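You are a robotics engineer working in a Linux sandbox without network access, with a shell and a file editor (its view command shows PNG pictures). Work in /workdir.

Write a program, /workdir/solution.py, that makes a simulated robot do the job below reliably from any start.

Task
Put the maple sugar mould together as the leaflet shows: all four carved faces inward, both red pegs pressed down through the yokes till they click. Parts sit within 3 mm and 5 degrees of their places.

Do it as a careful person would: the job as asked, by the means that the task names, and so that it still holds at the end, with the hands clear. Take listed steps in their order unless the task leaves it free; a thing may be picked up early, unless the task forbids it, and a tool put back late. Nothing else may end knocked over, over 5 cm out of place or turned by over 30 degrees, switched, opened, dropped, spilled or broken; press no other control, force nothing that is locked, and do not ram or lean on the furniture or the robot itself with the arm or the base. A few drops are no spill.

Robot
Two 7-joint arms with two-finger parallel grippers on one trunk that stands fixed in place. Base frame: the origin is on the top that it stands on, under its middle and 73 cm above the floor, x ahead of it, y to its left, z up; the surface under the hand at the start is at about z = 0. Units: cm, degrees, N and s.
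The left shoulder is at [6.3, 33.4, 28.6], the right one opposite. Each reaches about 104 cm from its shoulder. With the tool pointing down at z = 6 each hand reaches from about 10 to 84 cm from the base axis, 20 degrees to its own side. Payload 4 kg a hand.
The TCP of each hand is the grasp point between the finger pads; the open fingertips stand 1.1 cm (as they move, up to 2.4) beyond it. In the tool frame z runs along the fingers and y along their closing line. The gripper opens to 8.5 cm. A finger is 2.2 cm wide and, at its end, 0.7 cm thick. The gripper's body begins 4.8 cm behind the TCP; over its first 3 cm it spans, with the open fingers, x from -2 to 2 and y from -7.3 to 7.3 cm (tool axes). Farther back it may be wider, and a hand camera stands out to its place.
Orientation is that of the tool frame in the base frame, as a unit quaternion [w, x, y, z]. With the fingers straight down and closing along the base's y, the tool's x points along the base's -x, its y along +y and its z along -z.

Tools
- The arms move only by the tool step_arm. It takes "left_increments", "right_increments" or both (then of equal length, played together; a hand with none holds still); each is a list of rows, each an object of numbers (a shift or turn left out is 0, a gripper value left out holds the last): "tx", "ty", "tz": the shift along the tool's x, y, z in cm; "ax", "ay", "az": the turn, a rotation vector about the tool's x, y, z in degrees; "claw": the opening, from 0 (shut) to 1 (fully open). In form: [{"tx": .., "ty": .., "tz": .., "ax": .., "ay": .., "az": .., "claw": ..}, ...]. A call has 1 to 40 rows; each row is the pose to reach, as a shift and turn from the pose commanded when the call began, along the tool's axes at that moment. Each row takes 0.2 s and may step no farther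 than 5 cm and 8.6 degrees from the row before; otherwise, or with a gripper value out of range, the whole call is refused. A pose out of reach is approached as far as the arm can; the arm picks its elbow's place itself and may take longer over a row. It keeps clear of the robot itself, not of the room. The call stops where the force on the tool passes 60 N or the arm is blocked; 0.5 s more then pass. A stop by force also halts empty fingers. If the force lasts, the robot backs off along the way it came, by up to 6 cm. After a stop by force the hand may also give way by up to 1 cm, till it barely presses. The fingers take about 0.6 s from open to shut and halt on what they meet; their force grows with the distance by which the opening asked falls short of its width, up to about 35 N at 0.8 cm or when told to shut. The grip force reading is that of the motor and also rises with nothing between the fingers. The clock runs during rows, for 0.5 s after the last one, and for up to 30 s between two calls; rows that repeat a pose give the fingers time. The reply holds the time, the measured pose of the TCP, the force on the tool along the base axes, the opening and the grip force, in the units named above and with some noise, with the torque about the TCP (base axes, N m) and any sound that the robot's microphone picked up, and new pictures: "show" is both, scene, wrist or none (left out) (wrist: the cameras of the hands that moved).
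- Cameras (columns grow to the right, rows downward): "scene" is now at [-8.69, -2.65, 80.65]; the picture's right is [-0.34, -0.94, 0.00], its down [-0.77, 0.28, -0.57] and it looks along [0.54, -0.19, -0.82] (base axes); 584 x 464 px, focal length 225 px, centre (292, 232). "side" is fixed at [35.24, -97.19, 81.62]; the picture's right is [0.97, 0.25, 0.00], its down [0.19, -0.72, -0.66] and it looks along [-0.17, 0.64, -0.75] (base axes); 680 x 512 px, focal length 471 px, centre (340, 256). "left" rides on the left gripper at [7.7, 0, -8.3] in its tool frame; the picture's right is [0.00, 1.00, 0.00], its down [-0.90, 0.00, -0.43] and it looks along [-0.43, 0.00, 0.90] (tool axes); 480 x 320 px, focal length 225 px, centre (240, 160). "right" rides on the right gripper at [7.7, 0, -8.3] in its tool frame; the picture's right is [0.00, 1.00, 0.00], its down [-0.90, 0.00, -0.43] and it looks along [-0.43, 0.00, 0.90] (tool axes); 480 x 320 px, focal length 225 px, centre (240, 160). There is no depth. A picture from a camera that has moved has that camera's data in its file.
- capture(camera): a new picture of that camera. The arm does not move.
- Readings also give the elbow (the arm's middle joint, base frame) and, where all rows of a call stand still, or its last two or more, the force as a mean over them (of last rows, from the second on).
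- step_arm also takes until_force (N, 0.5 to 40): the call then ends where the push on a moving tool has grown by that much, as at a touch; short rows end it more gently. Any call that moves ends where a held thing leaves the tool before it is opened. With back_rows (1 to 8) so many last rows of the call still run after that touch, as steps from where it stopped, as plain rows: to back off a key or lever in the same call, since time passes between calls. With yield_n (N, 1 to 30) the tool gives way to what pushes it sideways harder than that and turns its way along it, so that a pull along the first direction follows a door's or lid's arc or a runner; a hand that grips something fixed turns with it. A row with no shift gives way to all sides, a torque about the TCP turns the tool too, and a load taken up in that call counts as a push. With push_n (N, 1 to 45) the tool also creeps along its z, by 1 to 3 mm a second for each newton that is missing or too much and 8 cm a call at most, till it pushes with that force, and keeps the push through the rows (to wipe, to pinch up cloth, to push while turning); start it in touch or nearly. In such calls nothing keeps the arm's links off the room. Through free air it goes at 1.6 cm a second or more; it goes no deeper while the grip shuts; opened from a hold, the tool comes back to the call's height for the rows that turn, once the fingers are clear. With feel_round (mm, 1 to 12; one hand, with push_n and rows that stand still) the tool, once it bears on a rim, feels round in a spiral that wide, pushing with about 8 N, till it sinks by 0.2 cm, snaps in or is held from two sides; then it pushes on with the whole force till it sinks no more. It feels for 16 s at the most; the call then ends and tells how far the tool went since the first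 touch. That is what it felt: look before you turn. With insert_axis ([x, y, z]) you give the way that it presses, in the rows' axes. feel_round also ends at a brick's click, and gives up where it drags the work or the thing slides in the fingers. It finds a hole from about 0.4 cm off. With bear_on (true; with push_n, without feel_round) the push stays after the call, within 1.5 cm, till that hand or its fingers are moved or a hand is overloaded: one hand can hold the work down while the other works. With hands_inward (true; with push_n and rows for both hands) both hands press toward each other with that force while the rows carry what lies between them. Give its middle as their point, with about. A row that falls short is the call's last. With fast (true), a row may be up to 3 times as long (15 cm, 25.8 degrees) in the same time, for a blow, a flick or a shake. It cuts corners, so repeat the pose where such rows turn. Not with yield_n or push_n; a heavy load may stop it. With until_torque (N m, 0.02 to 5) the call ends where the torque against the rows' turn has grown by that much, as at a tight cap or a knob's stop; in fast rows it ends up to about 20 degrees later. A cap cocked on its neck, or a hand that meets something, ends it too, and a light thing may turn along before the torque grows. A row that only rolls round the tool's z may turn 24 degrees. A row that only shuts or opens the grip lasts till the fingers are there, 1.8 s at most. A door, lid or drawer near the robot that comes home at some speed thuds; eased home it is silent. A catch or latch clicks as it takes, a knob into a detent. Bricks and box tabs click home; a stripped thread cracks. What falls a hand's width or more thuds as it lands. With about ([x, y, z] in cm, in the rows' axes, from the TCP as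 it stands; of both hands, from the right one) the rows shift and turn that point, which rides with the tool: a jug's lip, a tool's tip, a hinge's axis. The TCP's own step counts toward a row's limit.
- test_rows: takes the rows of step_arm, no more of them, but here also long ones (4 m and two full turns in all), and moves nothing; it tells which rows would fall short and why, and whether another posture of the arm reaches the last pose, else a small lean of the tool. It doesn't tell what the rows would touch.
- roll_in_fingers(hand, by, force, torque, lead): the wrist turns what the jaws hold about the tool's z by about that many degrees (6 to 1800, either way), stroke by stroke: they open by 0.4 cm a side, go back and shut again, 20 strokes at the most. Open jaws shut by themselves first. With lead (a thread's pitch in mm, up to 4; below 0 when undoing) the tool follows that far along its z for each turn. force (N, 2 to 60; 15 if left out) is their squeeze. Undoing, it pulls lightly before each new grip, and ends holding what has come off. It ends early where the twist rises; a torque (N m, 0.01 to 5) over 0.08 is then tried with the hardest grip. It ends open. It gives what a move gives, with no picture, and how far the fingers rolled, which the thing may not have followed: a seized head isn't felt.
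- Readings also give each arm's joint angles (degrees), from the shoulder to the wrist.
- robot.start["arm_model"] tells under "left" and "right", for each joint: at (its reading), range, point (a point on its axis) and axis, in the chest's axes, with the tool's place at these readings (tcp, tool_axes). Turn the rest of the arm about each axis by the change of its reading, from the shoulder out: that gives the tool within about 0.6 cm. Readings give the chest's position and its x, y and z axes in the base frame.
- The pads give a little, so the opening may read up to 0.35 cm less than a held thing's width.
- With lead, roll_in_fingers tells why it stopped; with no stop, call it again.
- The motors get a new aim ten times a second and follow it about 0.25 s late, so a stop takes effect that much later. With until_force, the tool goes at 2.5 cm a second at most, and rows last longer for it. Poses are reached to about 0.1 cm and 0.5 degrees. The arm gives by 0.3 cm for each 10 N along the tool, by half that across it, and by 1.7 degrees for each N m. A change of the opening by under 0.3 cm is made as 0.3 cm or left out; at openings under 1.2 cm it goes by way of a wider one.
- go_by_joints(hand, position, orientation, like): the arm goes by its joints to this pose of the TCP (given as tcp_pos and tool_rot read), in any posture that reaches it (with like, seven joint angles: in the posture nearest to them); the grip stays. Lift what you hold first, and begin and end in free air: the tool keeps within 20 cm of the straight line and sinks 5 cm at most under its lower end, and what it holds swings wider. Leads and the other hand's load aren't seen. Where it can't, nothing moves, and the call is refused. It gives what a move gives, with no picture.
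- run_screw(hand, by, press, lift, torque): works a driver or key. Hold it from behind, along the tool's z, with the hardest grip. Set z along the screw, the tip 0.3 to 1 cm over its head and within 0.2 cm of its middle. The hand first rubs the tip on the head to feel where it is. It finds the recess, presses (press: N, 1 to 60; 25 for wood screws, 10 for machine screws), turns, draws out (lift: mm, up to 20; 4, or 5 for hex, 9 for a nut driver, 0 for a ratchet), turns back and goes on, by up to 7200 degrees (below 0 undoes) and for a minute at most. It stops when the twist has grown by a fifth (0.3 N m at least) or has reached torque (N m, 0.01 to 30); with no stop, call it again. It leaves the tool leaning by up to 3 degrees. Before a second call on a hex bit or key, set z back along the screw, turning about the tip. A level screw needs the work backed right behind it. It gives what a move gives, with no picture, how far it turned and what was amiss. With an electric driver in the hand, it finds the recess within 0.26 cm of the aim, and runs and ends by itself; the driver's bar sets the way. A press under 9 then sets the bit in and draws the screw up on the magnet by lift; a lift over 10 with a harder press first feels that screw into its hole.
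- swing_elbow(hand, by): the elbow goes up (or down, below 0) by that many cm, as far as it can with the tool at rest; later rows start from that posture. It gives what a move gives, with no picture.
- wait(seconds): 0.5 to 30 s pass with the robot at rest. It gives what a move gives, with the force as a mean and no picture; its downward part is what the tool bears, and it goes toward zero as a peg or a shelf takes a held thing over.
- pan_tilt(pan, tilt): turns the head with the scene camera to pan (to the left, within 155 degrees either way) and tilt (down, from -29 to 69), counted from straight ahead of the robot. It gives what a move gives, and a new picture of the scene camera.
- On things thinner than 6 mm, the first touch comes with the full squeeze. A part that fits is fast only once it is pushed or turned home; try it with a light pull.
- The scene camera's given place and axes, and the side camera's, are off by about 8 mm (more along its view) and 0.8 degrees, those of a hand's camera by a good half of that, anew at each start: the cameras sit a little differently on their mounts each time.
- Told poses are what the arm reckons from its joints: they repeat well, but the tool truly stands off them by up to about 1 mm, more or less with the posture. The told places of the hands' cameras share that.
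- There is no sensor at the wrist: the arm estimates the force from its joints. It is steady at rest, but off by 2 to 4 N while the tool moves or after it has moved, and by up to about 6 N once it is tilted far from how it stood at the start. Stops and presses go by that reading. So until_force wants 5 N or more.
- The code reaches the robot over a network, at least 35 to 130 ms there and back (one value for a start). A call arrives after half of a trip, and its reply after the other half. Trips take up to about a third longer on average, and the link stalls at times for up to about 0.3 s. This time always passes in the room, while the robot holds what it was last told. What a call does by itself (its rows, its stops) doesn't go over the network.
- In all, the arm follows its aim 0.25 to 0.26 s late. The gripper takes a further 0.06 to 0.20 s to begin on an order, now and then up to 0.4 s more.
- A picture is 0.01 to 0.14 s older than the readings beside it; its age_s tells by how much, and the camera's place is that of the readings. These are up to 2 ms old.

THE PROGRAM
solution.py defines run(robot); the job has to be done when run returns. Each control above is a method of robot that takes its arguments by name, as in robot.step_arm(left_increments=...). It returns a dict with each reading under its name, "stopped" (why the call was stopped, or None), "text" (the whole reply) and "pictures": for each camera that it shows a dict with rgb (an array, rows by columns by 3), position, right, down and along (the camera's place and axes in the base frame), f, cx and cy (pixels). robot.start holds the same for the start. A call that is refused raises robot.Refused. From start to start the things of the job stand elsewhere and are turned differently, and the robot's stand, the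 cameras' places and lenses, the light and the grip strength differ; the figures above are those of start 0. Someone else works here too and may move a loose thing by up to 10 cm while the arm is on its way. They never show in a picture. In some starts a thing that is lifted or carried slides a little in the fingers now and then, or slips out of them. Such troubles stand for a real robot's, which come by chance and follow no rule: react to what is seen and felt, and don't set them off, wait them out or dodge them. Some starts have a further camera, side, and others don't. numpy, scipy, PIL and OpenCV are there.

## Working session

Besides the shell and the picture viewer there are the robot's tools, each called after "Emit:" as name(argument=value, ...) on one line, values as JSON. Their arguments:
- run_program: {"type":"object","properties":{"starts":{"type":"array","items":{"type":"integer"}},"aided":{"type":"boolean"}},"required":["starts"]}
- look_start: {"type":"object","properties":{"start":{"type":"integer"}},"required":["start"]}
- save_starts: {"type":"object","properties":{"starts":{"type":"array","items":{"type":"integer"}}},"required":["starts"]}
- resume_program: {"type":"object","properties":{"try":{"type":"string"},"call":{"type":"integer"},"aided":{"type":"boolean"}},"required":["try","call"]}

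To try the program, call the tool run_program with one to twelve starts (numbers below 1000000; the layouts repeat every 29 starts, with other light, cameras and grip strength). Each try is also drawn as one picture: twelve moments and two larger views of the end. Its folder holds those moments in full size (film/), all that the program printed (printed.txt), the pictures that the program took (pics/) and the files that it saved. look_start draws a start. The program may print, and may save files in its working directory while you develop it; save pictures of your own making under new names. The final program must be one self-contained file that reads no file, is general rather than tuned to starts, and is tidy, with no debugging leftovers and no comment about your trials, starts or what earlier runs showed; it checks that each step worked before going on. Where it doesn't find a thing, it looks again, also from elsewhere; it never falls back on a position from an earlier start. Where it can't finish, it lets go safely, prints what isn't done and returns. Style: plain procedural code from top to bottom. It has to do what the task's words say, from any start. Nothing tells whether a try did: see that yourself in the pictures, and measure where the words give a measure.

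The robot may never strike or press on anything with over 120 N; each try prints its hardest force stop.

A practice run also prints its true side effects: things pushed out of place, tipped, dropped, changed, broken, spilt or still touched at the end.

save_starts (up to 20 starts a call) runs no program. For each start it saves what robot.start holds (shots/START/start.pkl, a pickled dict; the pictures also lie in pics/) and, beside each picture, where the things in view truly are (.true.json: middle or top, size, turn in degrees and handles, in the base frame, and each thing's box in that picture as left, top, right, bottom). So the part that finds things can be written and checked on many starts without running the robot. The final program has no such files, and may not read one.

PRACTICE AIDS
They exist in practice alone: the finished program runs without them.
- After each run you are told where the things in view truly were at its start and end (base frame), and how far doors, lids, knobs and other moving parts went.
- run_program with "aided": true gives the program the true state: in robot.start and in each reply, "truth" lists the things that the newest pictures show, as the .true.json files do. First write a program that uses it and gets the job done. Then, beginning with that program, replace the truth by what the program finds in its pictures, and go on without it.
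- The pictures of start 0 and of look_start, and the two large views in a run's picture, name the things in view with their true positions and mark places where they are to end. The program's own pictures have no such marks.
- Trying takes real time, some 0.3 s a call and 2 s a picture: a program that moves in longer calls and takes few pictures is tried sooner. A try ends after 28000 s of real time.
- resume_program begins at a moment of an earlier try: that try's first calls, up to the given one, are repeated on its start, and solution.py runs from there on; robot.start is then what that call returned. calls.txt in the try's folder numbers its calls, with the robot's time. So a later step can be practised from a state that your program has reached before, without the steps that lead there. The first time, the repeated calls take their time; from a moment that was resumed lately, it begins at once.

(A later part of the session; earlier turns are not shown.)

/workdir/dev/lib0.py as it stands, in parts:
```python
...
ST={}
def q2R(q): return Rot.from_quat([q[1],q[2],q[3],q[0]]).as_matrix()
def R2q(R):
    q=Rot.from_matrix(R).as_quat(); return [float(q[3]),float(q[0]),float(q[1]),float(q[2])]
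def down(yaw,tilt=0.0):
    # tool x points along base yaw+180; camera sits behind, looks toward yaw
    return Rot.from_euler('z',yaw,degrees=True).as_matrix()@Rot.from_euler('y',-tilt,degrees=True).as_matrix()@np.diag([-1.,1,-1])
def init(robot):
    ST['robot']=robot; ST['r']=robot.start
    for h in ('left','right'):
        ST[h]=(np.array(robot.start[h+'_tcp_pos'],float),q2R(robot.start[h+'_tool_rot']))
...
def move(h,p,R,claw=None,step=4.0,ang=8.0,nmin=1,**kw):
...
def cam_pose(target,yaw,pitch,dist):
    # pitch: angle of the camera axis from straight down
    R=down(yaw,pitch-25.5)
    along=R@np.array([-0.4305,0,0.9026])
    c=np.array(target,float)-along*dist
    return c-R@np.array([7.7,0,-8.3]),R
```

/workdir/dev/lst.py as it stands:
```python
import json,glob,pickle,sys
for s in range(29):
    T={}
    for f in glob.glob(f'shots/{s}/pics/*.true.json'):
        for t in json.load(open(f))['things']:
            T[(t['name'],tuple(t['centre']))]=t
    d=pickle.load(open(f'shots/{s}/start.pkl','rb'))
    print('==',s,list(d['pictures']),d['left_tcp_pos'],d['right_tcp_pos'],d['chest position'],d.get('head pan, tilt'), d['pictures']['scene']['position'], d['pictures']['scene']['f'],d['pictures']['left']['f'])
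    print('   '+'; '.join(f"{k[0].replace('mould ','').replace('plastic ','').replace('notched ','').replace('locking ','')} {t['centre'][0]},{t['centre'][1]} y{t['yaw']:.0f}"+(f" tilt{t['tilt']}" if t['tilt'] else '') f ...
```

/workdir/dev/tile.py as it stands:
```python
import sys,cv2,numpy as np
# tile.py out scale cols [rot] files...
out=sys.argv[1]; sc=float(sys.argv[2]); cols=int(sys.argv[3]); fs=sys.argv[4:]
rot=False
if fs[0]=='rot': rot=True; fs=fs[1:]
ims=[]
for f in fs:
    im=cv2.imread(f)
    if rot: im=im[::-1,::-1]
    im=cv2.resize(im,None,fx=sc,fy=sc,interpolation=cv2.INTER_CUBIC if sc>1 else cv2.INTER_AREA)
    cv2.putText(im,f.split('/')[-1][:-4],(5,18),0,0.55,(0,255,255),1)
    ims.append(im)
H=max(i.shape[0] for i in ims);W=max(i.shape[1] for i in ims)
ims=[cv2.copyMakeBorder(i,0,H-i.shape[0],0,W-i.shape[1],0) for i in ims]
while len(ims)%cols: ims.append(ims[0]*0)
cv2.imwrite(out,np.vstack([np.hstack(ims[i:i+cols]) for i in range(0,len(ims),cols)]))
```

View /workdir/dev/m2.png

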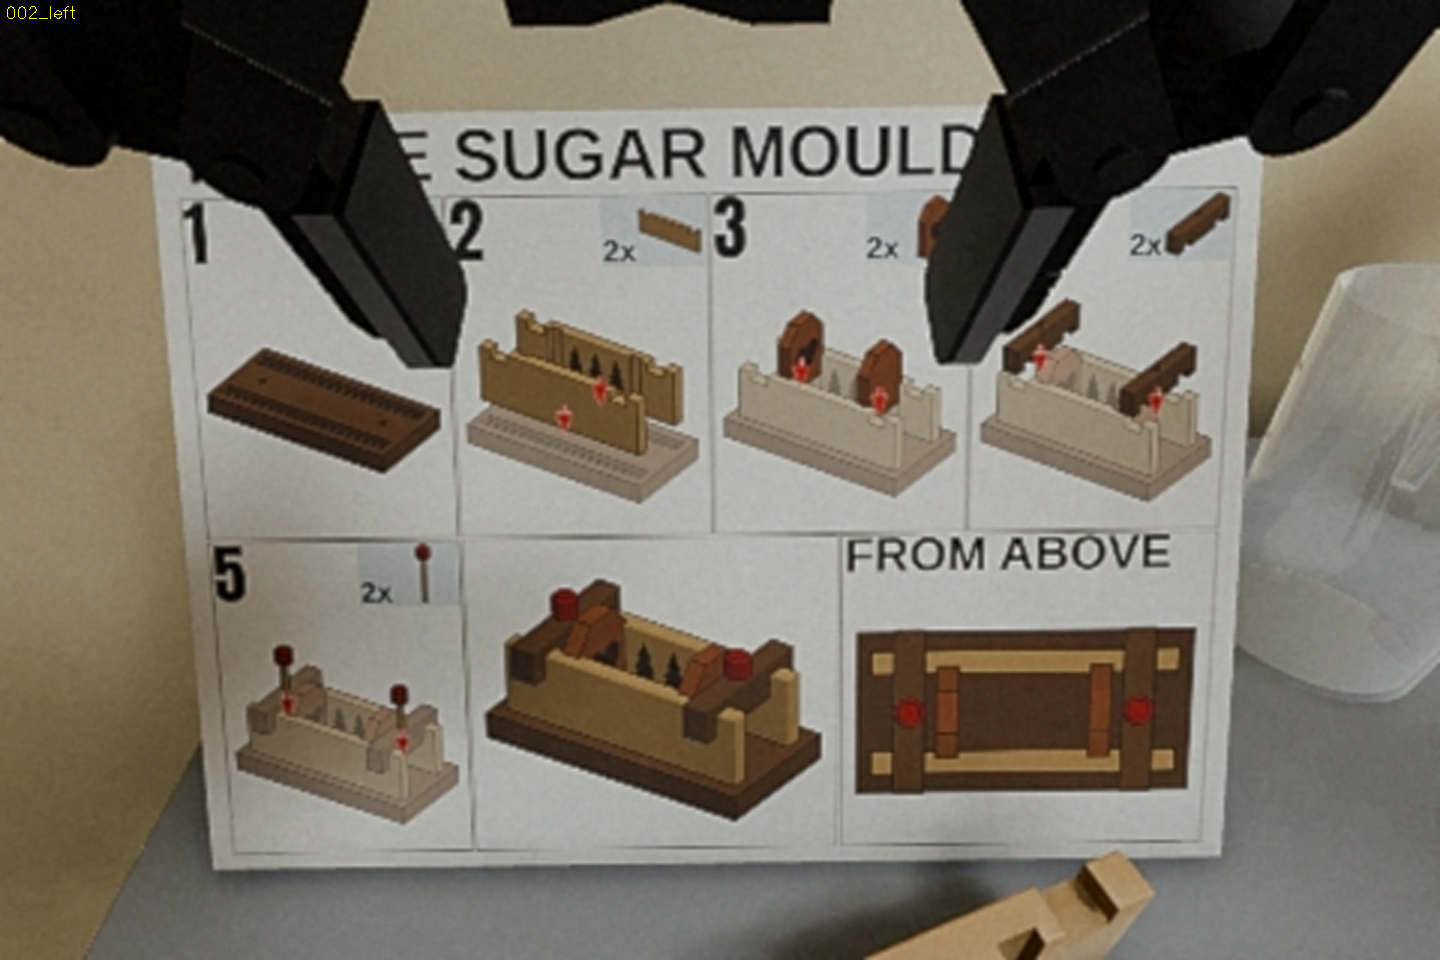

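View /workdir/dev/m1.png

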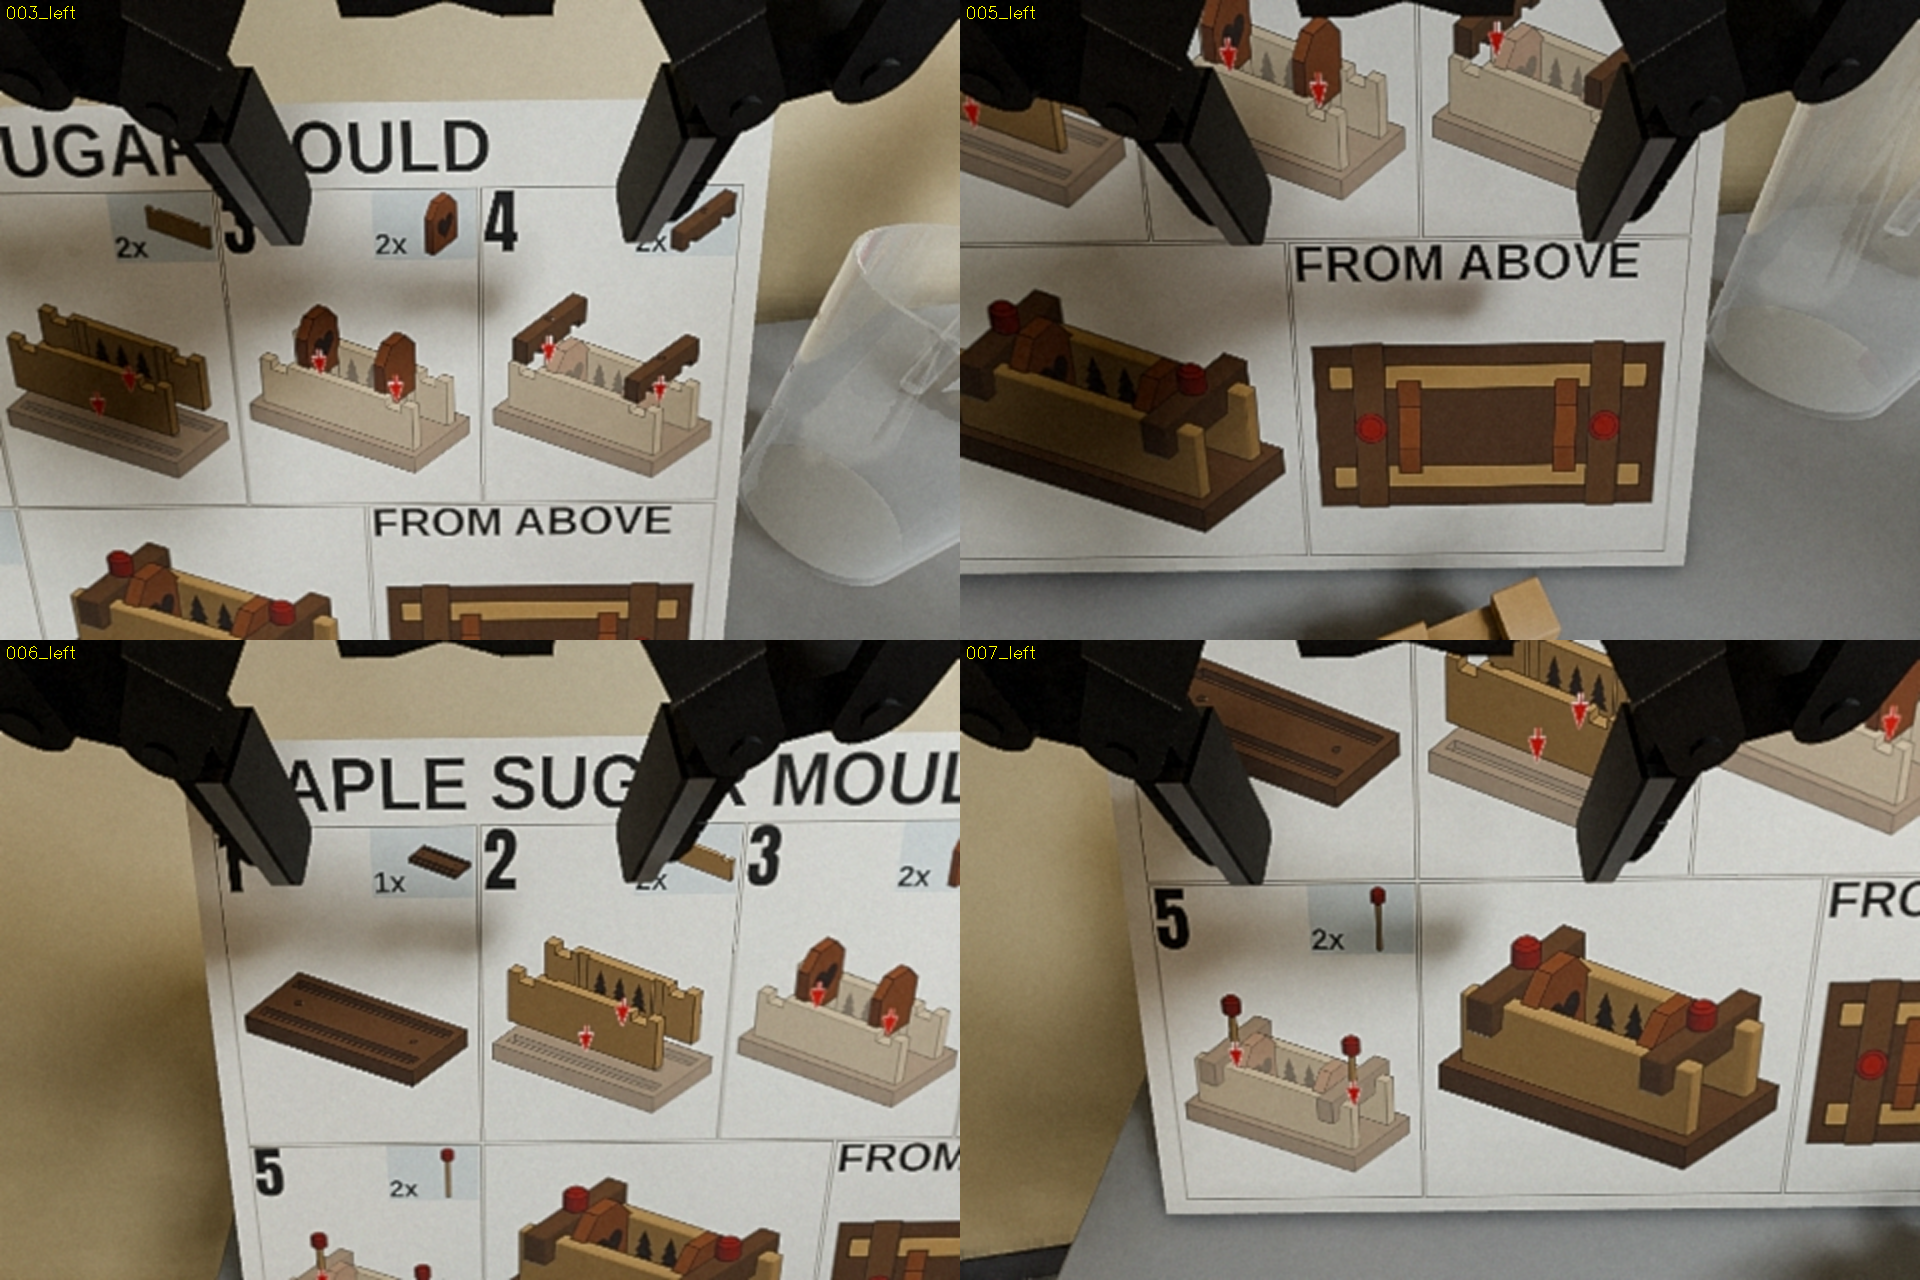

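View /workdir/dev/m3.png

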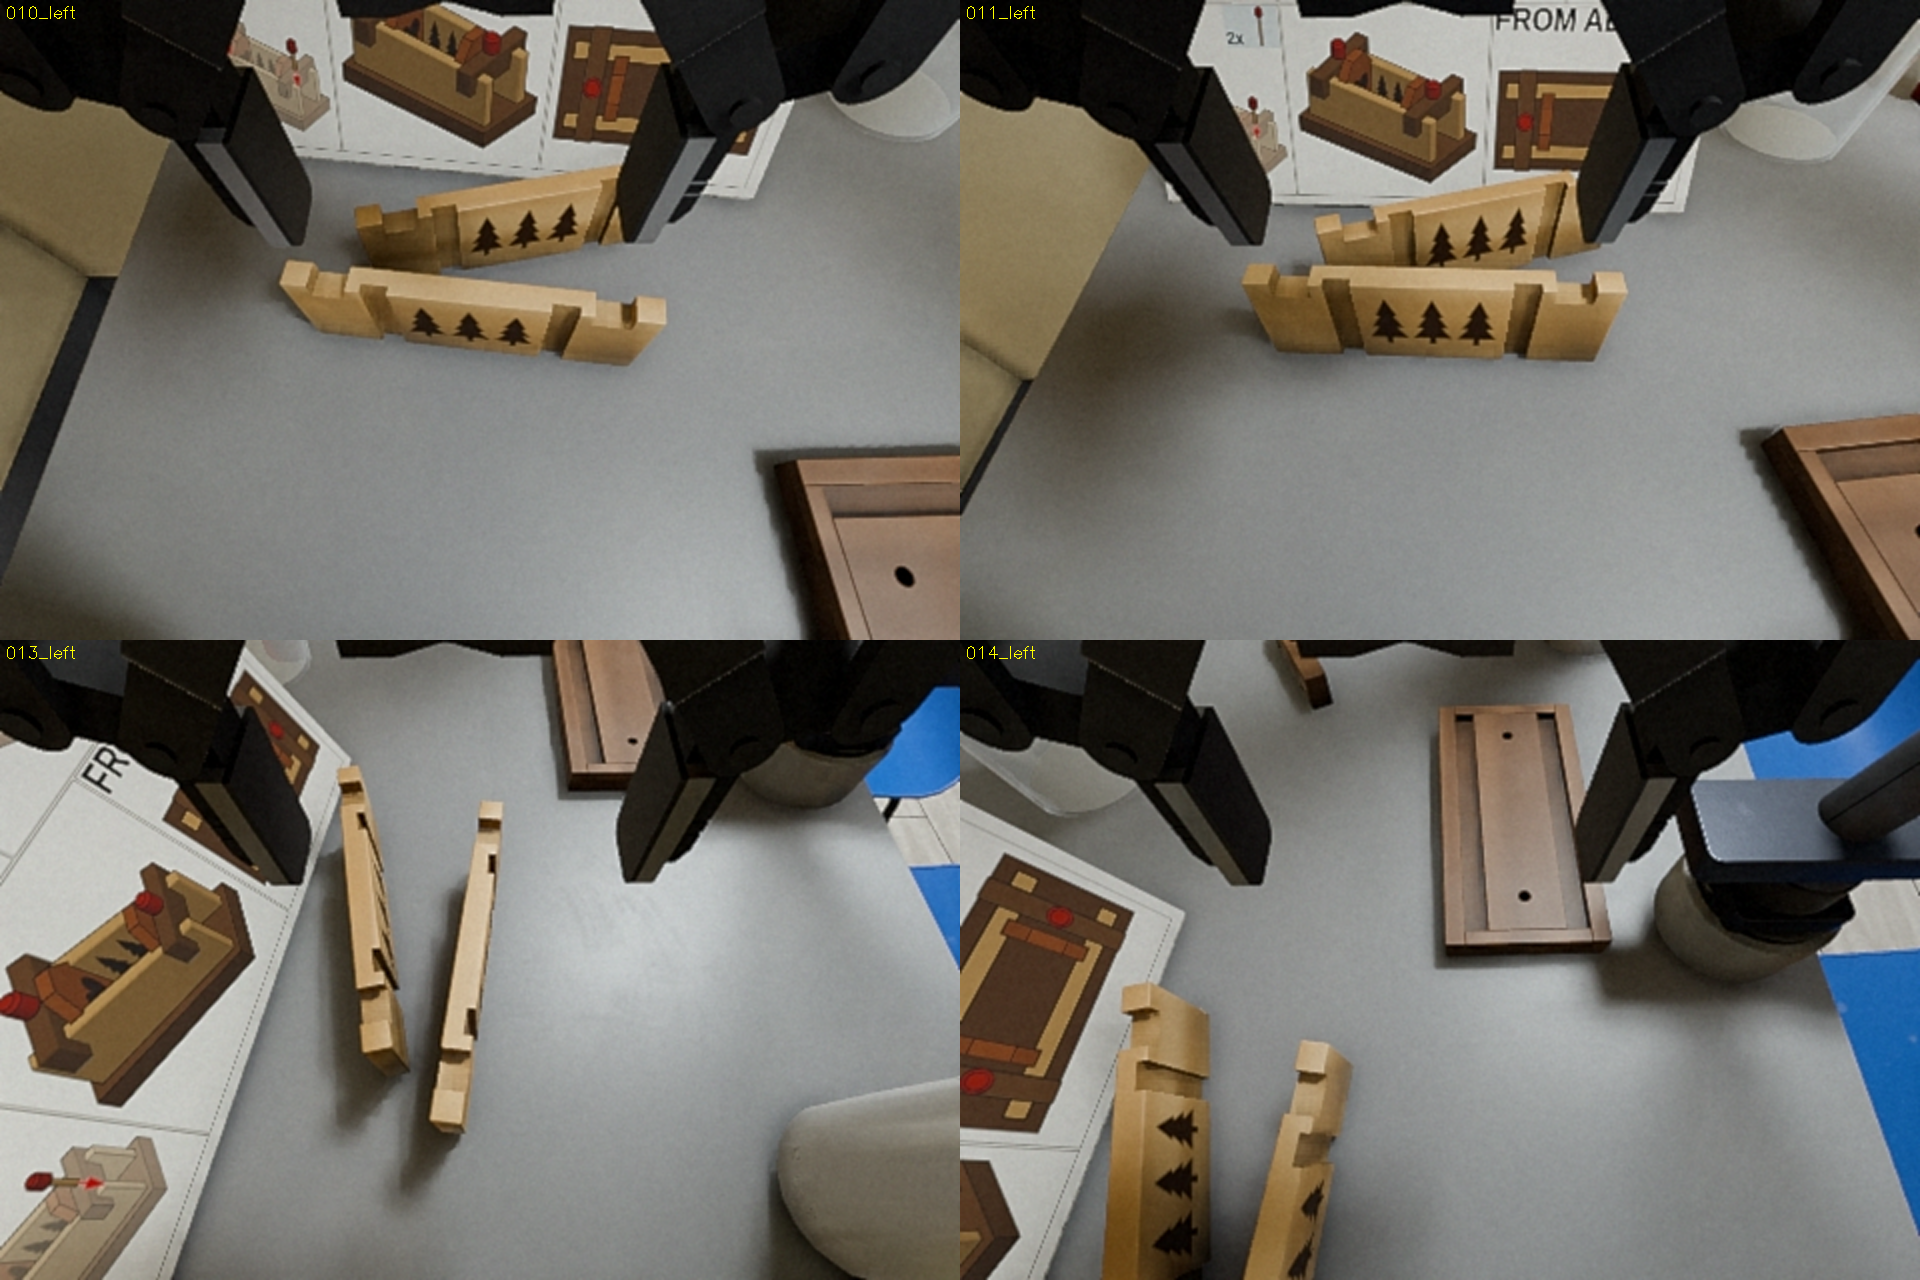

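View /workdir/dev/m4.png

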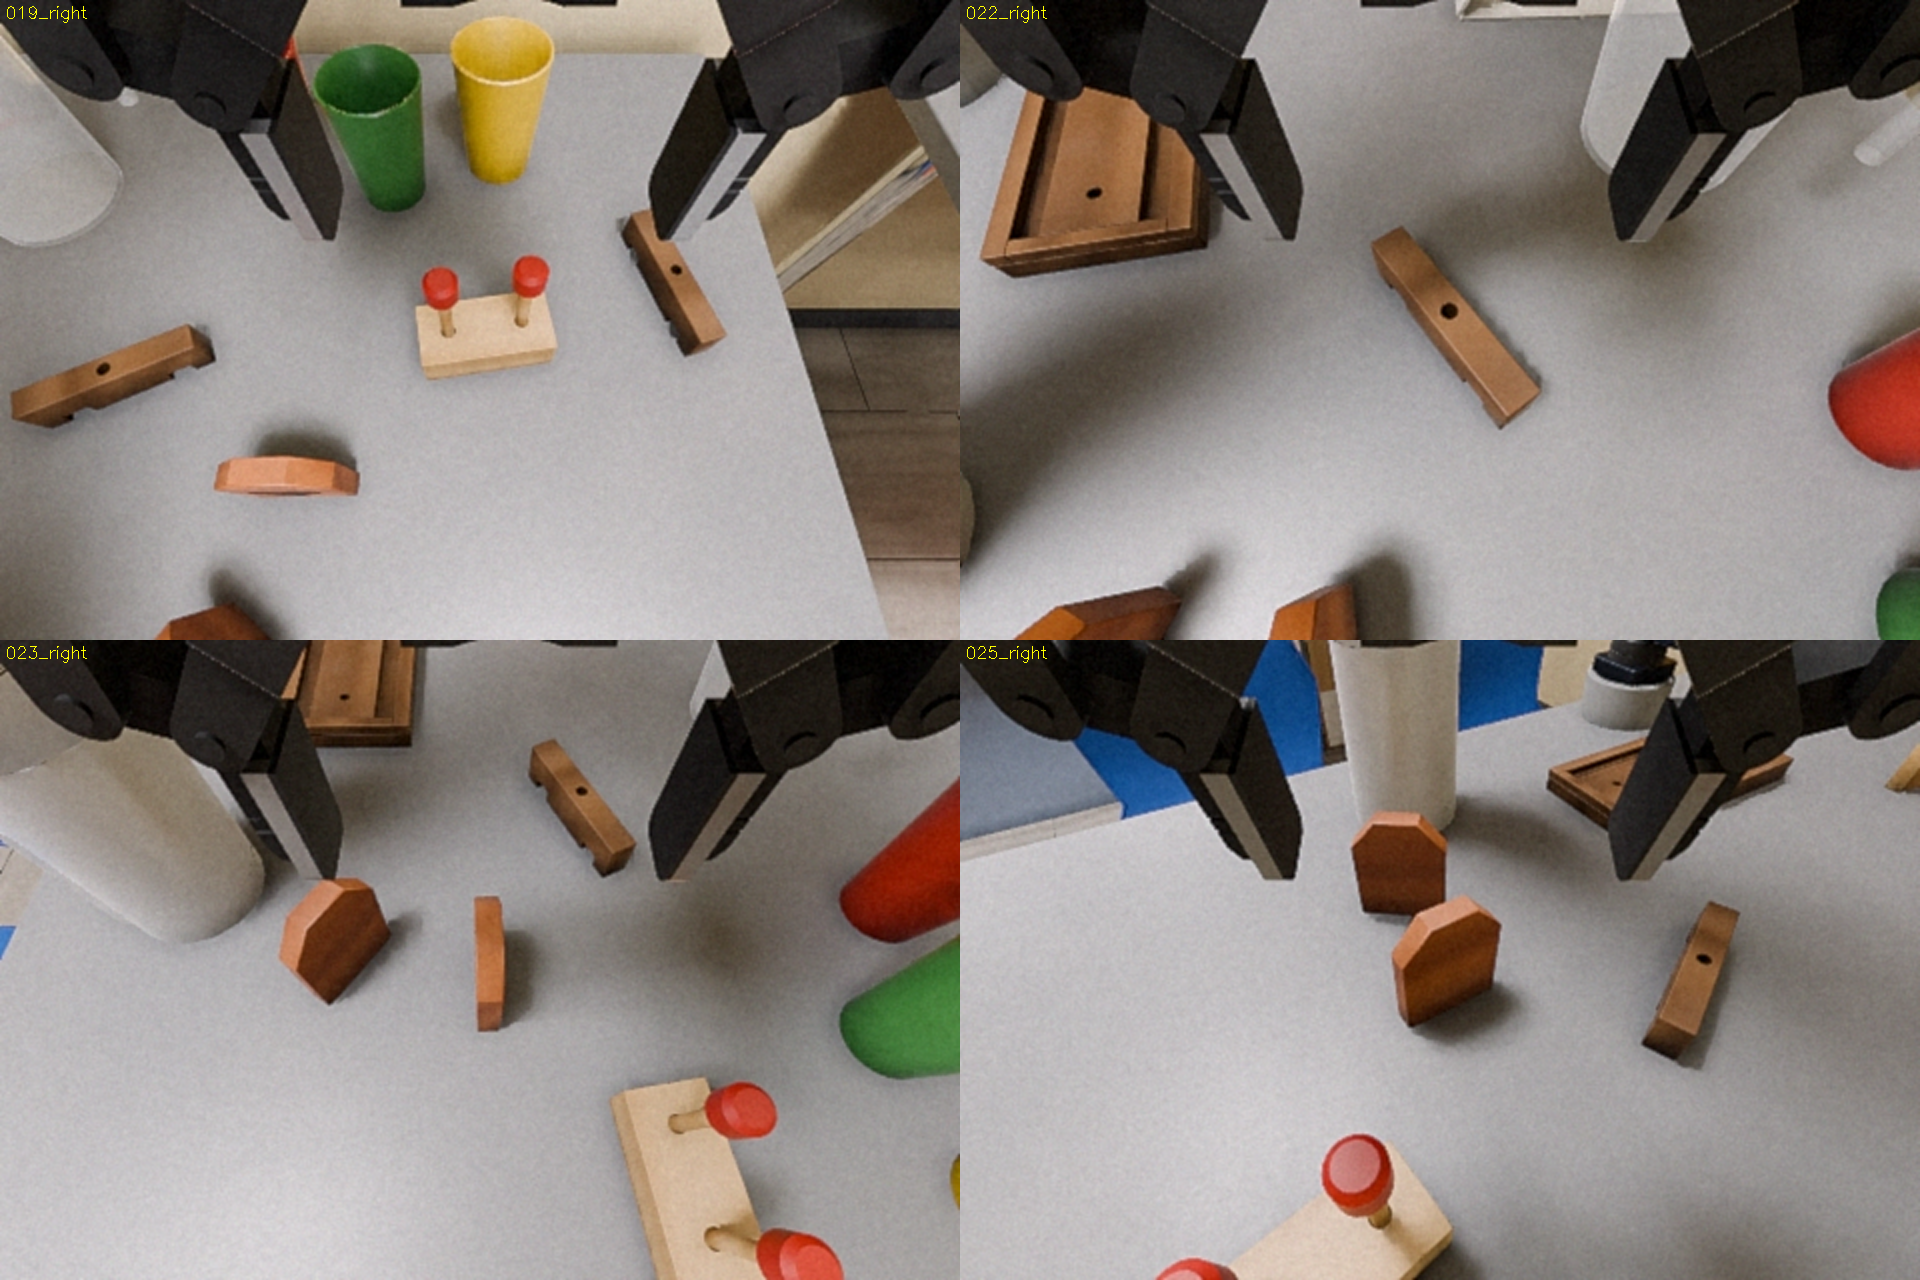

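```bash
cd /workdir
python3 - <<'E'
import json,glob,pickle,collections
S=collections.defaultdict(set)
for f in glob.glob('shots/*/pics/*.true.json'):
    for t in json.load(open(f))['things']:
        S[t['name']].add((tuple(t['size']),tuple(t['foot_top_z'])))
for k,v in S.items(): print(k,v)
E
cat > dev/kin.py <<'E'
import numpy as np
from scipy.spatial.transform import Rotation as Rot
ARM={}
def set_arms(start):
    c=np.array(start['chest position'],float); A=np.array(start['chest axes'],float).T
    for h in ('left','right'):
        m=start['arm_model'][h]
        ax=np.array(m['axis'])@A.T; ax/=np.linalg.norm(ax,axis=1,keepdims=True)
        ARM[h]=dict(at=np.array(m['at']),lim=np.array(m['range']),pt=np.array(m['point'])@A.T+c,ax=ax,tcp=A@np.array(m['tcp'])+c,R=Rot.from_matrix(A@np.array(m['tool_axes']).T).as_matrix())
def fk(h,q):
    a=ARM[h]; q=np.atleast_2d(q); n=len(q)
    R=np.broadcast_to(np.eye(3),(n,3,3)); t=np.zeros((n,3)); P=np.empty((n,7,3)); Z=np.empty((n,7,3))
    d=np.radians(q-a['at'])
    for j in range(7):
        P[:,j]=R@a['pt'][j]+t; Z[:,j]=R@a['ax'][j]
        K=np.cross(np.eye(3),a['ax'][j])
        R=R@(np.eye(3)+np.sin(d[:,j,None,None])*K+(1-np.cos(d[:,j,None,None]))*(K@K))
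        t=P[:,j]-R@a['pt'][j]
    return R@a['tcp']+t,R@a['R'],P,Z
if __name__=='__main__':
    import pickle
    np.set_printoptions(precision=3,suppress=True)
    for s in (0,1):
      set_arms(pickle.load(open(f'shots/{s}/start.pkl','rb')))
      for h in ARM:
        p,R,P,Z=fk(h,np.zeros(7)); print(h,p,R,P,Z,sep='\n')
    print(fk('left',[20.0, -7.2, -8.3, 130.8, 18.3, 29.8, 145.8])[0],[39.14, 20.65, 25.98])
    print(fk('left',[175.7, -33.5, 88.9, 122.1, 37.4, 67.0, 164.6])[0],[20.75, 7.74, 19.8])
    print(fk('right',[-5.3, 18.8, 24.5, 115.8, -8.9, 61.9, 4.7])[0],[32.16,-43.87,17.04])
E
python3 dev/kin.py | head -48;python3 dev/kin.py | tail -3
```

```text
mould base {((22.0, 11.0, 2.2), (0.0, 2.2))}
mould side {((20.0, 1.5, 6.6), (0.0, 6.6))}
mould end {((6.2, 1.4, 7.8), (0.0, 7.8))}
notched yoke {((2.0, 11.2, 3.0), (0.0, 3.0))}
locking peg {((2.0, 2.0, 9.5), (0.6, 10.1))}
plastic tumbler {((7.2, 7.2, 10.5), (0.0, 10.5))}
water pitcher {((17.3, 12.4, 19.0), (0.0, 19.0))}
peg block {((9.0, 4.4, 3.2), (0.0, 3.2))}
leaflet {((42.0, 19.3, 26.5), (0.0, 26.5))}
left
[[  5.978  32.863 133.07 ]]
[[[-1.  0. -0.]
  [-0. -1.  0.]
  [-0.  0.  1.]]]
[[[  5.967  33.002  15.77 ]
  [  5.964  33.535  28.6  ]
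  [  5.965  34.176  49.645]
  [  5.962  33.536  70.681]
  [  5.963  32.903  91.53 ]
  [  5.97   32.884 102.12 ]
  [  5.971  32.866 118.86 ]]]
[[[ 0.  0. -1.]
  [-0.  1.  0.]
  [ 0.  0.  1.]
  [-0.  1. -0.]
  [ 0.  0.  1.]
  [-0.  1. -0.]
  [-0.  0.  1.]]]
right
[[  5.981 -32.85  133.055]]
[[[-1.  0.  0.]
  [-0. -1. -0.]
  [ 0. -0.  1.]]]
[[[  5.993 -32.998  15.77 ]
  [  5.992 -33.534  28.6  ]
  [  5.987 -34.174  49.642]
  [  5.995 -33.534  70.679]
  [  5.995 -32.89   91.519]
  [  5.99  -32.875 102.105]
  [  5.985 -32.855 118.855]]]
[[[ 0.  0.  1.]
  [-0.  1.  0.]
  [ 0. -0. -1.]
  [-0.  1.  0.]
  [ 0. -0. -1.]
  [-0.  1.  0.]
  [-0.  0. -1.]]]
left
[[  5.985  32.876 133.066]]
[[[-1.  0. -0.]
  [-0. -1.  0.]
  [-0.  0.  1.]]]
[[[  5.987  33.012  15.77 ]
  [  5.988  33.552  28.6  ]
  [  5.987  34.186  49.642]
  [  5.983  33.547  70.679]
  [  5.984  32.907  91.524]
[[39.089 20.627 25.936]] [39.14, 20.65, 25.98]
[[20.743  7.734 19.826]] [20.75, 7.74, 19.8]
[[ 32.153 -43.9    17.046]] [32.16, -43.87, 17.04]
```

```bash
cd /workdir; cat > dev/kin2.py <<'E'
def rz(a):
    c,s=np.cos(a),np.sin(a); o=np.zeros_like(c)
    return np.stack([np.stack([c,-s,o],-1),np.stack([s,c,o],-1),np.stack([o,o,o+1],-1)],-2)
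def ry(a):
    c,s=np.cos(a),np.sin(a); o=np.zeros_like(c)
    return np.stack([np.stack([c,o,s],-1),np.stack([o,o+1,o],-1),np.stack([-s,o,c],-1)],-2)
def wrap(a): return (a+180)%360-180
def ik(h,p,R,sw=np.arange(-80,81,10.)):
    M=np.diag([1,1 if h=='left' else -1,1.]); pm=M@p; Rm=M@R@M
    S=np.array([6,33,28.6]); L1,L2=42.08,31.44
    v=pm-30.95*Rm[:,2]-S; d=np.linalg.norm(v)
    if d>L1+L2-0.3 or d<20: return np.zeros((0,7))
    u=v/d; a=(L1*L1-L2*L2+d*d)/(2*d); r=np.sqrt(L1*L1-a*a)
    e1=np.array([0,0,1.])-u*u[2]; e1/=np.linalg.norm(e1); e2=np.cross(u,e1)
    s=np.radians(sw)[:,None]
    E=a*u+r*(np.cos(s)*e1+np.sin(s)*e2); U=E/L1; F=(v-E)/L2
    q1=np.arctan2(U[:,1],U[:,0]); q2=np.arccos(U[:,2])
    q1=np.r_[q1,q1+np.pi]; q2=np.r_[q2,-q2]; F=np.r_[F,F]
    A=rz(q1)@ry(q2); f=np.einsum('nji,nj->ni',A,F)
    q3=np.arctan2(f[:,1],f[:,0]); q4=np.arccos(f[:,2])
    B=np.swapaxes(A@rz(q3)@ry(q4),1,2)@Rm@np.diag([-1,-1,1.])
    q5=np.arctan2(B[:,1,2],B[:,0,2]); q6=np.arccos(np.clip(B[:,2,2],-1,1)); q7=np.arctan2(B[:,2,1],-B[:,2,0])
    q=wrap(np.degrees(np.stack([-q1,q2,q3,q4,q5,q6,q7],1)))
    for _ in range(4):
        pp,RR,P,Z=fk(h,q)
        e=np.c_[p-pp,20*Rot.from_matrix(R@np.swapaxes(RR,1,2)).as_rotvec()]
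        J=np.concatenate([np.cross(Z,pp[:,None]-P),20*Z],2)
        q=q+np.degrees((J@np.linalg.solve(np.swapaxes(J,1,2)@J+0.05*np.eye(6),e[...,None]))[...,0])
    q=wrap(q); lim=ARM[h]['lim']
    ok=(np.linalg.norm(e,axis=1)<0.1)&(q>lim[:,0]+1).all(1)&(q<lim[:,1]-1).all(1)
    return q[ok]
def goto(h,p,R,show=True):
    Q=ik(h,np.array(p,float),R)
    if not len(Q): print('no ik',h,np.round(p,1)); return None
    lim=ARM[h]['lim']; mg=np.minimum(Q-lim[:,0],lim[:,1]-Q)
    q0=np.array(ST['r'][h+'_joint angles'])
    c=(np.maximum(0,25-mg)**2).sum(1)+np.abs(Q[:,2])*1.0+np.abs(Q[:,4])+0.1*np.abs(Q-q0).sum(1)+np.maximum(0,np.abs(Q[:,0])-110)*3
    q=Q[np.argmin(c)]
    t0=ST['r']['time']
    try: r=ST['robot'].go_by_joints(hand=h,position=[float(x) for x in p],orientation=R2q(R),like=[float(x) for x in q])
    except ST['robot'].Refused as e:
        print('refused',h,np.round(p,1),np.round(q),e); return None
    ST['r']=r; ST[h]=(np.array(p,float),R)
    pm=np.array(r[h+'_tcp_pos']);Rm=q2R(r[h+'_tool_rot'])
    print(h,'=>',np.round(p,1),'err',np.round(pm-p,2),round(np.degrees(Rot.from_matrix(Rm.T@R).magnitude()),2),r['stopped'],np.round(q),np.round(np.array(r[h+'_joint angles'])-q,1),round(r['time']-t0,1))
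    if show:
        c=ST['robot'].capture(camera=h)
        ST.setdefault('pics',[]).append((h,c['pictures'][h],r[h+'_tcp_pos'],r[h+'_tool_rot'],r[h+'_joint angles']))
    return r
E
cat > dev/e2.py <<'E'
def run(robot):
    init(robot); set_arms(robot.start)
    T=robot.start['truth']; print(type(T)); 
    r=goto('left',[35,20,30],down(30)); print(r['text'])
    c=robot.capture(camera='left'); print(c.keys()); print(c['text'])
    def look(h,tgt,yaw,pitch,dist,zmin):
        p,R=cam_pose(tgt,yaw,pitch,dist)
        if p[2]<zmin: p=p+ (zmin-p[2])*np.array([0,0,1.])
        p0,R0=ST[h]
        if p0[2]<20: move(h,[p0[0],p0[1],21],R0)
        if goto(h,[p[0],p[1],max(p[2],21)],R,show=p[2]>=21) is not None and p[2]<21:
            r=move(h,p,R,nmin=4); r=move(h,p,R,show='wrist')
            ST['pics'].append((h,r['pictures'][h],r[h+'_tcp_pos'],r[h+'_tool_rot'],r[h+'_joint angles']))
    B=np.array([26.7,11.3,2.2]); u=np.array([np.cos(np.radians(-13)),np.sin(np.radians(-13)),0])
    for tgt,yaw,pitch,dist in ((B,-13,15,24),(B,77,15,24),(B,-103,15,24),(B,167,25,24),(B+7*u,-13,20,13),(B+7*u,77,20,13),(B+7*u,-103,20,13),(B-7*u,-103,20,13),(B-7*u,77,20,13)):
        look('left',tgt,yaw,pitch,dist,5)
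    S=np.array([27.8,34.8,5]); u=np.array([np.cos(np.radians(-98)),np.sin(np.radians(-98)),0])
    for tgt,yaw,pitch,dist in ((S,-98,15,22),(S,82,15,22),(S+6*u,-98,20,15),(S-6*u,82,20,15),(S+6*u,-30,30,17),(S+6*u,180,30,17)):
        look('left',tgt,yaw,pitch,dist,10)
    move('left',[ST['left'][0][0],ST['left'][0][1],25],ST['left'][1])
    goto('left',[33,40,28],down(-60))
    for tgt,yaw,pitch,dist in (([24.9,-6.2,5],12,40,18),([24.9,-6.2,5],102,15,16),([24.9,-6.2,5],192,40,18),([24.9,-6.2,5],-78,15,16)):
        look('right',tgt,yaw,pitch,dist,11)
    for tgt,yaw,pitch,dist in (([35.7,-38.6,2],13,40,14),([35.7,-38.6,2],103,15,14),([35.7,-38.6,2],-77,15,14),([35.7,-38.6,2],193,50,15)):
        look('right',tgt,yaw,pitch,dist,6)
    for tgt,yaw,pitch,dist in (([30.1,-22,6],-102,20,18),([30.1,-22,6],168,50,20),([30.1,-22,6],78,20,18)):
        look('right',tgt,yaw,pitch,dist,13)
    move('right',[ST['right'][0][0],ST['right'][0][1],25],ST['right'][1])
    # the other gripper and the mast
    for yaw,claw in ((0,1),(0,0.4),(90,0.4)):
        goto('left',[30,18,24],down(yaw-90),show=False)
        move('left',[30,18,24],down(yaw-90),claw=claw,nmin=4)
        p,R=cam_pose([30,18,34],90,80,38)
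        goto('right',p,R)
    goto('left',[33,40,28],down(-60))
    for a in (([0,0,10],150,55,45),([-3,0,35],160,80,45),([0,0,10],95,55,40),([-3,0,30],100,70,40)):
        goto('right',*cam_pose(*a))
    pickle.dump(ST['pics'],open('pics.pkl','wb'))
E
(cat dev/lib0.py; sed '/__main__/,$d' dev/kin.py; cat dev/kin2.py dev/e2.py) > solution.py; python3 -c "
import solution as s,pickle,numpy as np
s.set_arms(pickle.load(open('shots/0/start.pkl','rb')))
print(np.round(s.ik('left',np.array([54.12,-4.26,29.97]),s.down(0))))
print(np.round(s.ik('right',np.array([42.77,-44.36,26.64]),s.down(0))))
"
```

```text
[[  20.   62.  -89.   40.   70.  111.  117.]
 [  20.   59.  -79.   40.   62.  107.  119.]
 [  20.   56.  -69.   40.   53.  104.  122.]
 [  22.   53.  -59.   40.   44.  101.  124.]
 [  24.   51.  -48.   40.   36.   99.  127.]
 [  26.   48.  -37.   40.   27.   97.  131.]
 [  30.   47.  -25.   40.   18.   95.  134.]
 [  33.   45.  -13.   41.    9.   95.  138.]
 [  38.   45.    0.   41.    0.   94.  142.]
 [  42.   45.   13.   41.   -9.   95.  146.]
 [  46.   45.   25.   42.  -18.   96.  150.]
 [  50.   46.   37.   42.  -26.   97.  154.]
 [  53.   48.   49.   42.  -35.   99.  158.]
 [  56.   51.   60.   43.  -43.  102.  161.]
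 [  58.   53.   70.   43.  -51.  105.  164.]
 [  59.   56.   81.   43.  -60.  108.  166.]
 [  60.   59.   91.   43.  -68.  112.  168.]
 [-164.  -61.   90.   43.   69.  110.  118.]
 [-164.  -58.  100.   43.   61.  107.  120.]
 [-163.  -55.  110.   43.   52.  103.  122.]
 [-162.  -52.  120.   43.   44.  100.  125.]
 [-159.  -50.  132.   42.   35.   98.  129.]
 [-156.  -47.  143.   42.   26.   96.  132.]
 [-153.  -46.  155.   42.   18.   95.  136.]
 [-149.  -45.  167.   42.    9.   94.  141.]
 [-140.  -45. -167.   41.   -9.   95.  149.]
 [-136.  -46. -155.   41.  -18.   96.  152.]
 [-133.  -47. -143.   40.  -26.   98.  156.]
 [-130.  -49. -132.   40.  -35.  100.  159.]
 [-127.  -51. -121.   40.  -44.  103.  162.]
 [-126.  -54. -110.   40.  -52.  106.  164.]
 [-125.  -57. -100.   40.  -61.  109.  166.]
 [-124.  -60.  -90.   40.  -69.  113.  168.]]
[[ -64.   58. -107.   98.   55.  100.  138.]
 [ -66.   52. -101.   98.   51.   94.  143.]
 [ -68.   46.  -94.   98.   45.   87.  149.]
 [ -68.   39.  -87.   98.   40.   82.  156.]
 [ -67.   33.  -79.   98.   33.   77.  162.]
 [ -65.   27.  -69.   98.   26.   73.  170.]
 [ -43.   16.  -33.   99.    9.   68. -172.]
 [ -17.   13.    0.  100.   -0.   68. -163.]
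 [   9.   14.   33.  100.   -8.   68. -154.]
 [  26.   18.   56.  101.  -15.   70. -145.]
 [  34.   23.   72.  101.  -23.   73. -137.]
 [  38.   29.   83.  101.  -30.   77. -128.]
 [  39.   36.   92.  101.  -36.   82. -121.]
 [  39.   43.   99.  101.  -42.   88. -114.]
 [  37.   49.  106.  101.  -47.   94. -108.]
 [  35.   55.  112.  101.  -51.  101. -103.]
 [ 112.  -58.   70.  101.   54.  100.  138.]
 [ 109.  -52.   77.  101.   50.   93.  144.]
 [ 108.  -45.   83.  101.   45.   87.  150.]
 [ 107.  -38.   90.  101.   39.   81.  157.]
 [ 107.  -32.   98.  101.   32.   76.  164.]
 [ 110.  -25.  109.  101.   25.   72.  173.]
 [ 134.  -14.  148.  100.    8.   68. -168.]
 [-159.  -20. -124.   98.  -17.   71. -141.]
 [-151.  -25. -110.   98.  -25.   74. -134.]
 [-148.  -31. -100.   98.  -31.   78. -126.]
 [-146.  -37.  -91.   98.  -37.   83. -120.]
 [-146.  -43.  -84.   98.  -43.   89. -114.]
 [-147.  -49.  -77.   98.  -48.   95. -108.]
 [-149.  -56.  -70.   98.  -52.  101. -103.]]
```

Emit:
run_program(starts=[13], aided=true)

```text
start 13: the program ran to its end; ended at 380 s after 130 calls; force stops 0; side effects: none; picture: runs/004_start13/film.png
truly, at the start (base frame, cm): mould base middle [26.7, 11.3, 1.1], turned -13.0 degrees; mould side middle [27.8, 34.8, 3.3], turned -98.0 degrees; mould end middle [24.9, -6.2, 3.9], turned -78.0 degrees; notched yoke middle [35.7, -38.6, 1.5], turned 13.0 degrees; mould side middle [38.1, 39.9, 3.3], turned -79.0 degrees; mould end middle [24.4, -22.6, 3.9], turned -82.0 degrees; notched yoke middle [3.6, -25.8, 1.5], turned 91.0 degrees; locking peg middle [30.7, -19.6, 5.3], turned 78.0 degrees; locking peg middle [29.6, -24.5, 5.3], turned 78.0 degrees; plastic tumbler middle [54.0, -15.0, 5.3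], turned 90.0 degrees; plastic tumbler middle [51.0, -24.0, 5.3], turned 90.0 degrees; water pitcher middle [51.2, 2.9, 9.5], turned 120.0 degrees; peg block middle [30.1, -22.0, 1.6], turned -102.0 degrees; plastic tumbler middle [54.0, -33.0, 5.3], turned 90.0 degrees; leaflet middle [56.7, 39.0, 13.3], turned -92.0 degrees
truly, at the end (base frame, cm): mould base middle [26.7, 11.3, 1.1], turned -13.0 degrees; mould side middle [27.8, 34.8, 3.3], turned -98.0 degrees; mould end middle [24.9, -6.2, 3.9], turned -78.0 degrees; notched yoke middle [35.7, -38.6, 1.5], turned 13.0 degrees; mould side middle [38.1, 39.9, 3.3], turned -79.0 degrees; mould end middle [24.4, -22.6, 3.9], turned -82.0 degrees; notched yoke middle [3.6, -25.8, 1.5], turned 91.0 degrees; locking peg middle [30.7, -19.6, 5.3], turned 78.0 degrees; locking peg middle [29.6, -24.5, 5.3], turned 78.0 degrees; leaflet middle [56.7, 39.0, 13.3], turned -92.0 degrees; water pitcher middle [51.2, 2.9, 9.5], turned 120.0 degrees
7, 0.3, 102.6, -9.0, 77.5, -18.0] [0.2, 1.6, 1.5] 8.51 298.0
right => [ 30.2 -21.3  21. ] err [-0.01  0.   -0.01] 0.29 None [  30.    5.    0.  122.    5.   57. -135.] [ 2.9  0.   2.9  0.1 -0.   0.1 -0.1] 6.6
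right -> [ 30.25 -21.3   13.91] err [-0.08 -0.03 -0.02] 0.29 None [30.3, 13.2, -0.1, 129.0, 6.5, 41.9, -137.4] [-1.0, 2.5, 2.4] 8.51 306.0
right -> [ 30.25 -21.3   13.91] err [-0.07 -0.01  0.02] 0.23 None [30.4, 13.2, -0.1, 129.0, 6.4, 41.9, -137.4] [-1.1, 2.5, 2.2] 8.51 306.7
right -> [ 30.25 -21.3   25.  ] err [-0.04  0.    0.  ] 0.22 None [30.1, 1.5, -0.4, 116.7, 4.7, 65.6, -134.5] [0.8, 1.3, 0.0] 8.51 307.9
left => [30 18 24] err [-0.04 -0.03  0.03] 0.36 None [  32.    1.    0.  119.   -0.   60. -122.] [-4.7 -0.  -5.  -0.   0.4 -0.2 -0.5] 2.7
left -> [30 18 24] err [-0.01  0.01  0.04] 0.32 None [27.1, 1.4, -4.9, 118.5, 0.3, 59.9, -122.1] [3.5, -0.4, -0.4] 8.51 311.9
right => [30.  -8.2 42. ] err [-0.02 -0.02  0.02] 0.25 None [ -1.  -8.   0. 117. -56.  80. -74.] [ 2.3  0.1  2.  -0.2  0.3 -0.2 -0.5] 3.8
left => [30 18 24] err [-0.01  0.02  0.04] 0.32 None [  32.    1.    0.  119.   -0.   60. -122.] [-4.8 -0.  -5.  -0.   0.3 -0.1 -0.4] 0.8
left -> [30 18 24] err [-0.01  0.02  0.04] 0.32 None [27.1, 1.4, -4.9, 118.5, 0.3, 59.8, -122.1] [3.4, -0.5, -0.4] 3.37 318.4
right => [30.  -8.2 42. ] err [-0.02 -0.02 -0.01] 0.35 None [ -1.  -8.   0. 117. -56.  80. -74.] [ 2.3  0.1  2.  -0.1  0.3 -0.2 -0.5] 0.8
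left => [30 18 24] err [ 0.01  0.05 -0.04] 0.41 None [ 32.   1.   0. 119.  -0.  60. 148.] [-12.5   0.5 -12.8  -0.3   0.7  -0.   -1.1] 14.3
left -> [30 18 24] err [ 0.01  0.05 -0.04] 0.41 None [19.4, 1.9, -12.7, 118.2, 0.7, 60.0, 147.2] [0.7, 0.2, -1.8] 3.37 334.8
right => [30.  -8.2 42. ] err [-0.02 -0.02 -0.01] 0.35 None [ -1.  -8.   0. 117. -56.  80. -74.] [ 2.3  0.1  2.  -0.1  0.3 -0.2 -0.5] 0.9
left => [33 40 28] err [-0.02  0.04  0.04] 0.28 None [ -15.   -2.    0.  114.    0.   68. -105.] [ 9.4 -0.2  8.9  0.1  0.5  0.2 -0.4] 13.4
right => [ 22.6 -13.   32.4] err [-0.02  0.06 -0.01] 0.13 None [ 22.   4.   0. 107. -23.  88. -48.] [ 0.4  0.1  0.2 -0.1  0.   0.  -0.4] 2.5
right => [ 28.1 -11.3  44.3] err [ 0.01 -0.02  0.04] 0.22 None [-22.  52. -93.  74.  -3. 107. -93.] [ 0.3  1.  -1.6 -0.2  1.   0.1 -1.4] 4.9
refused right [  1.9 -21.9  29.5] [147. -47. -13. 137.  17.  75. 115.] it found no way there; nothing moved
right => [  1.6 -25.9  43.2] err [-0.02 -0.02 -0.01] 0.2 None [-11.  45. 155. 118.  27. 101.  99.] [ 3.  -1.2 -0.3 -0.1  0.4  1.3 -3.1] 23.9
```

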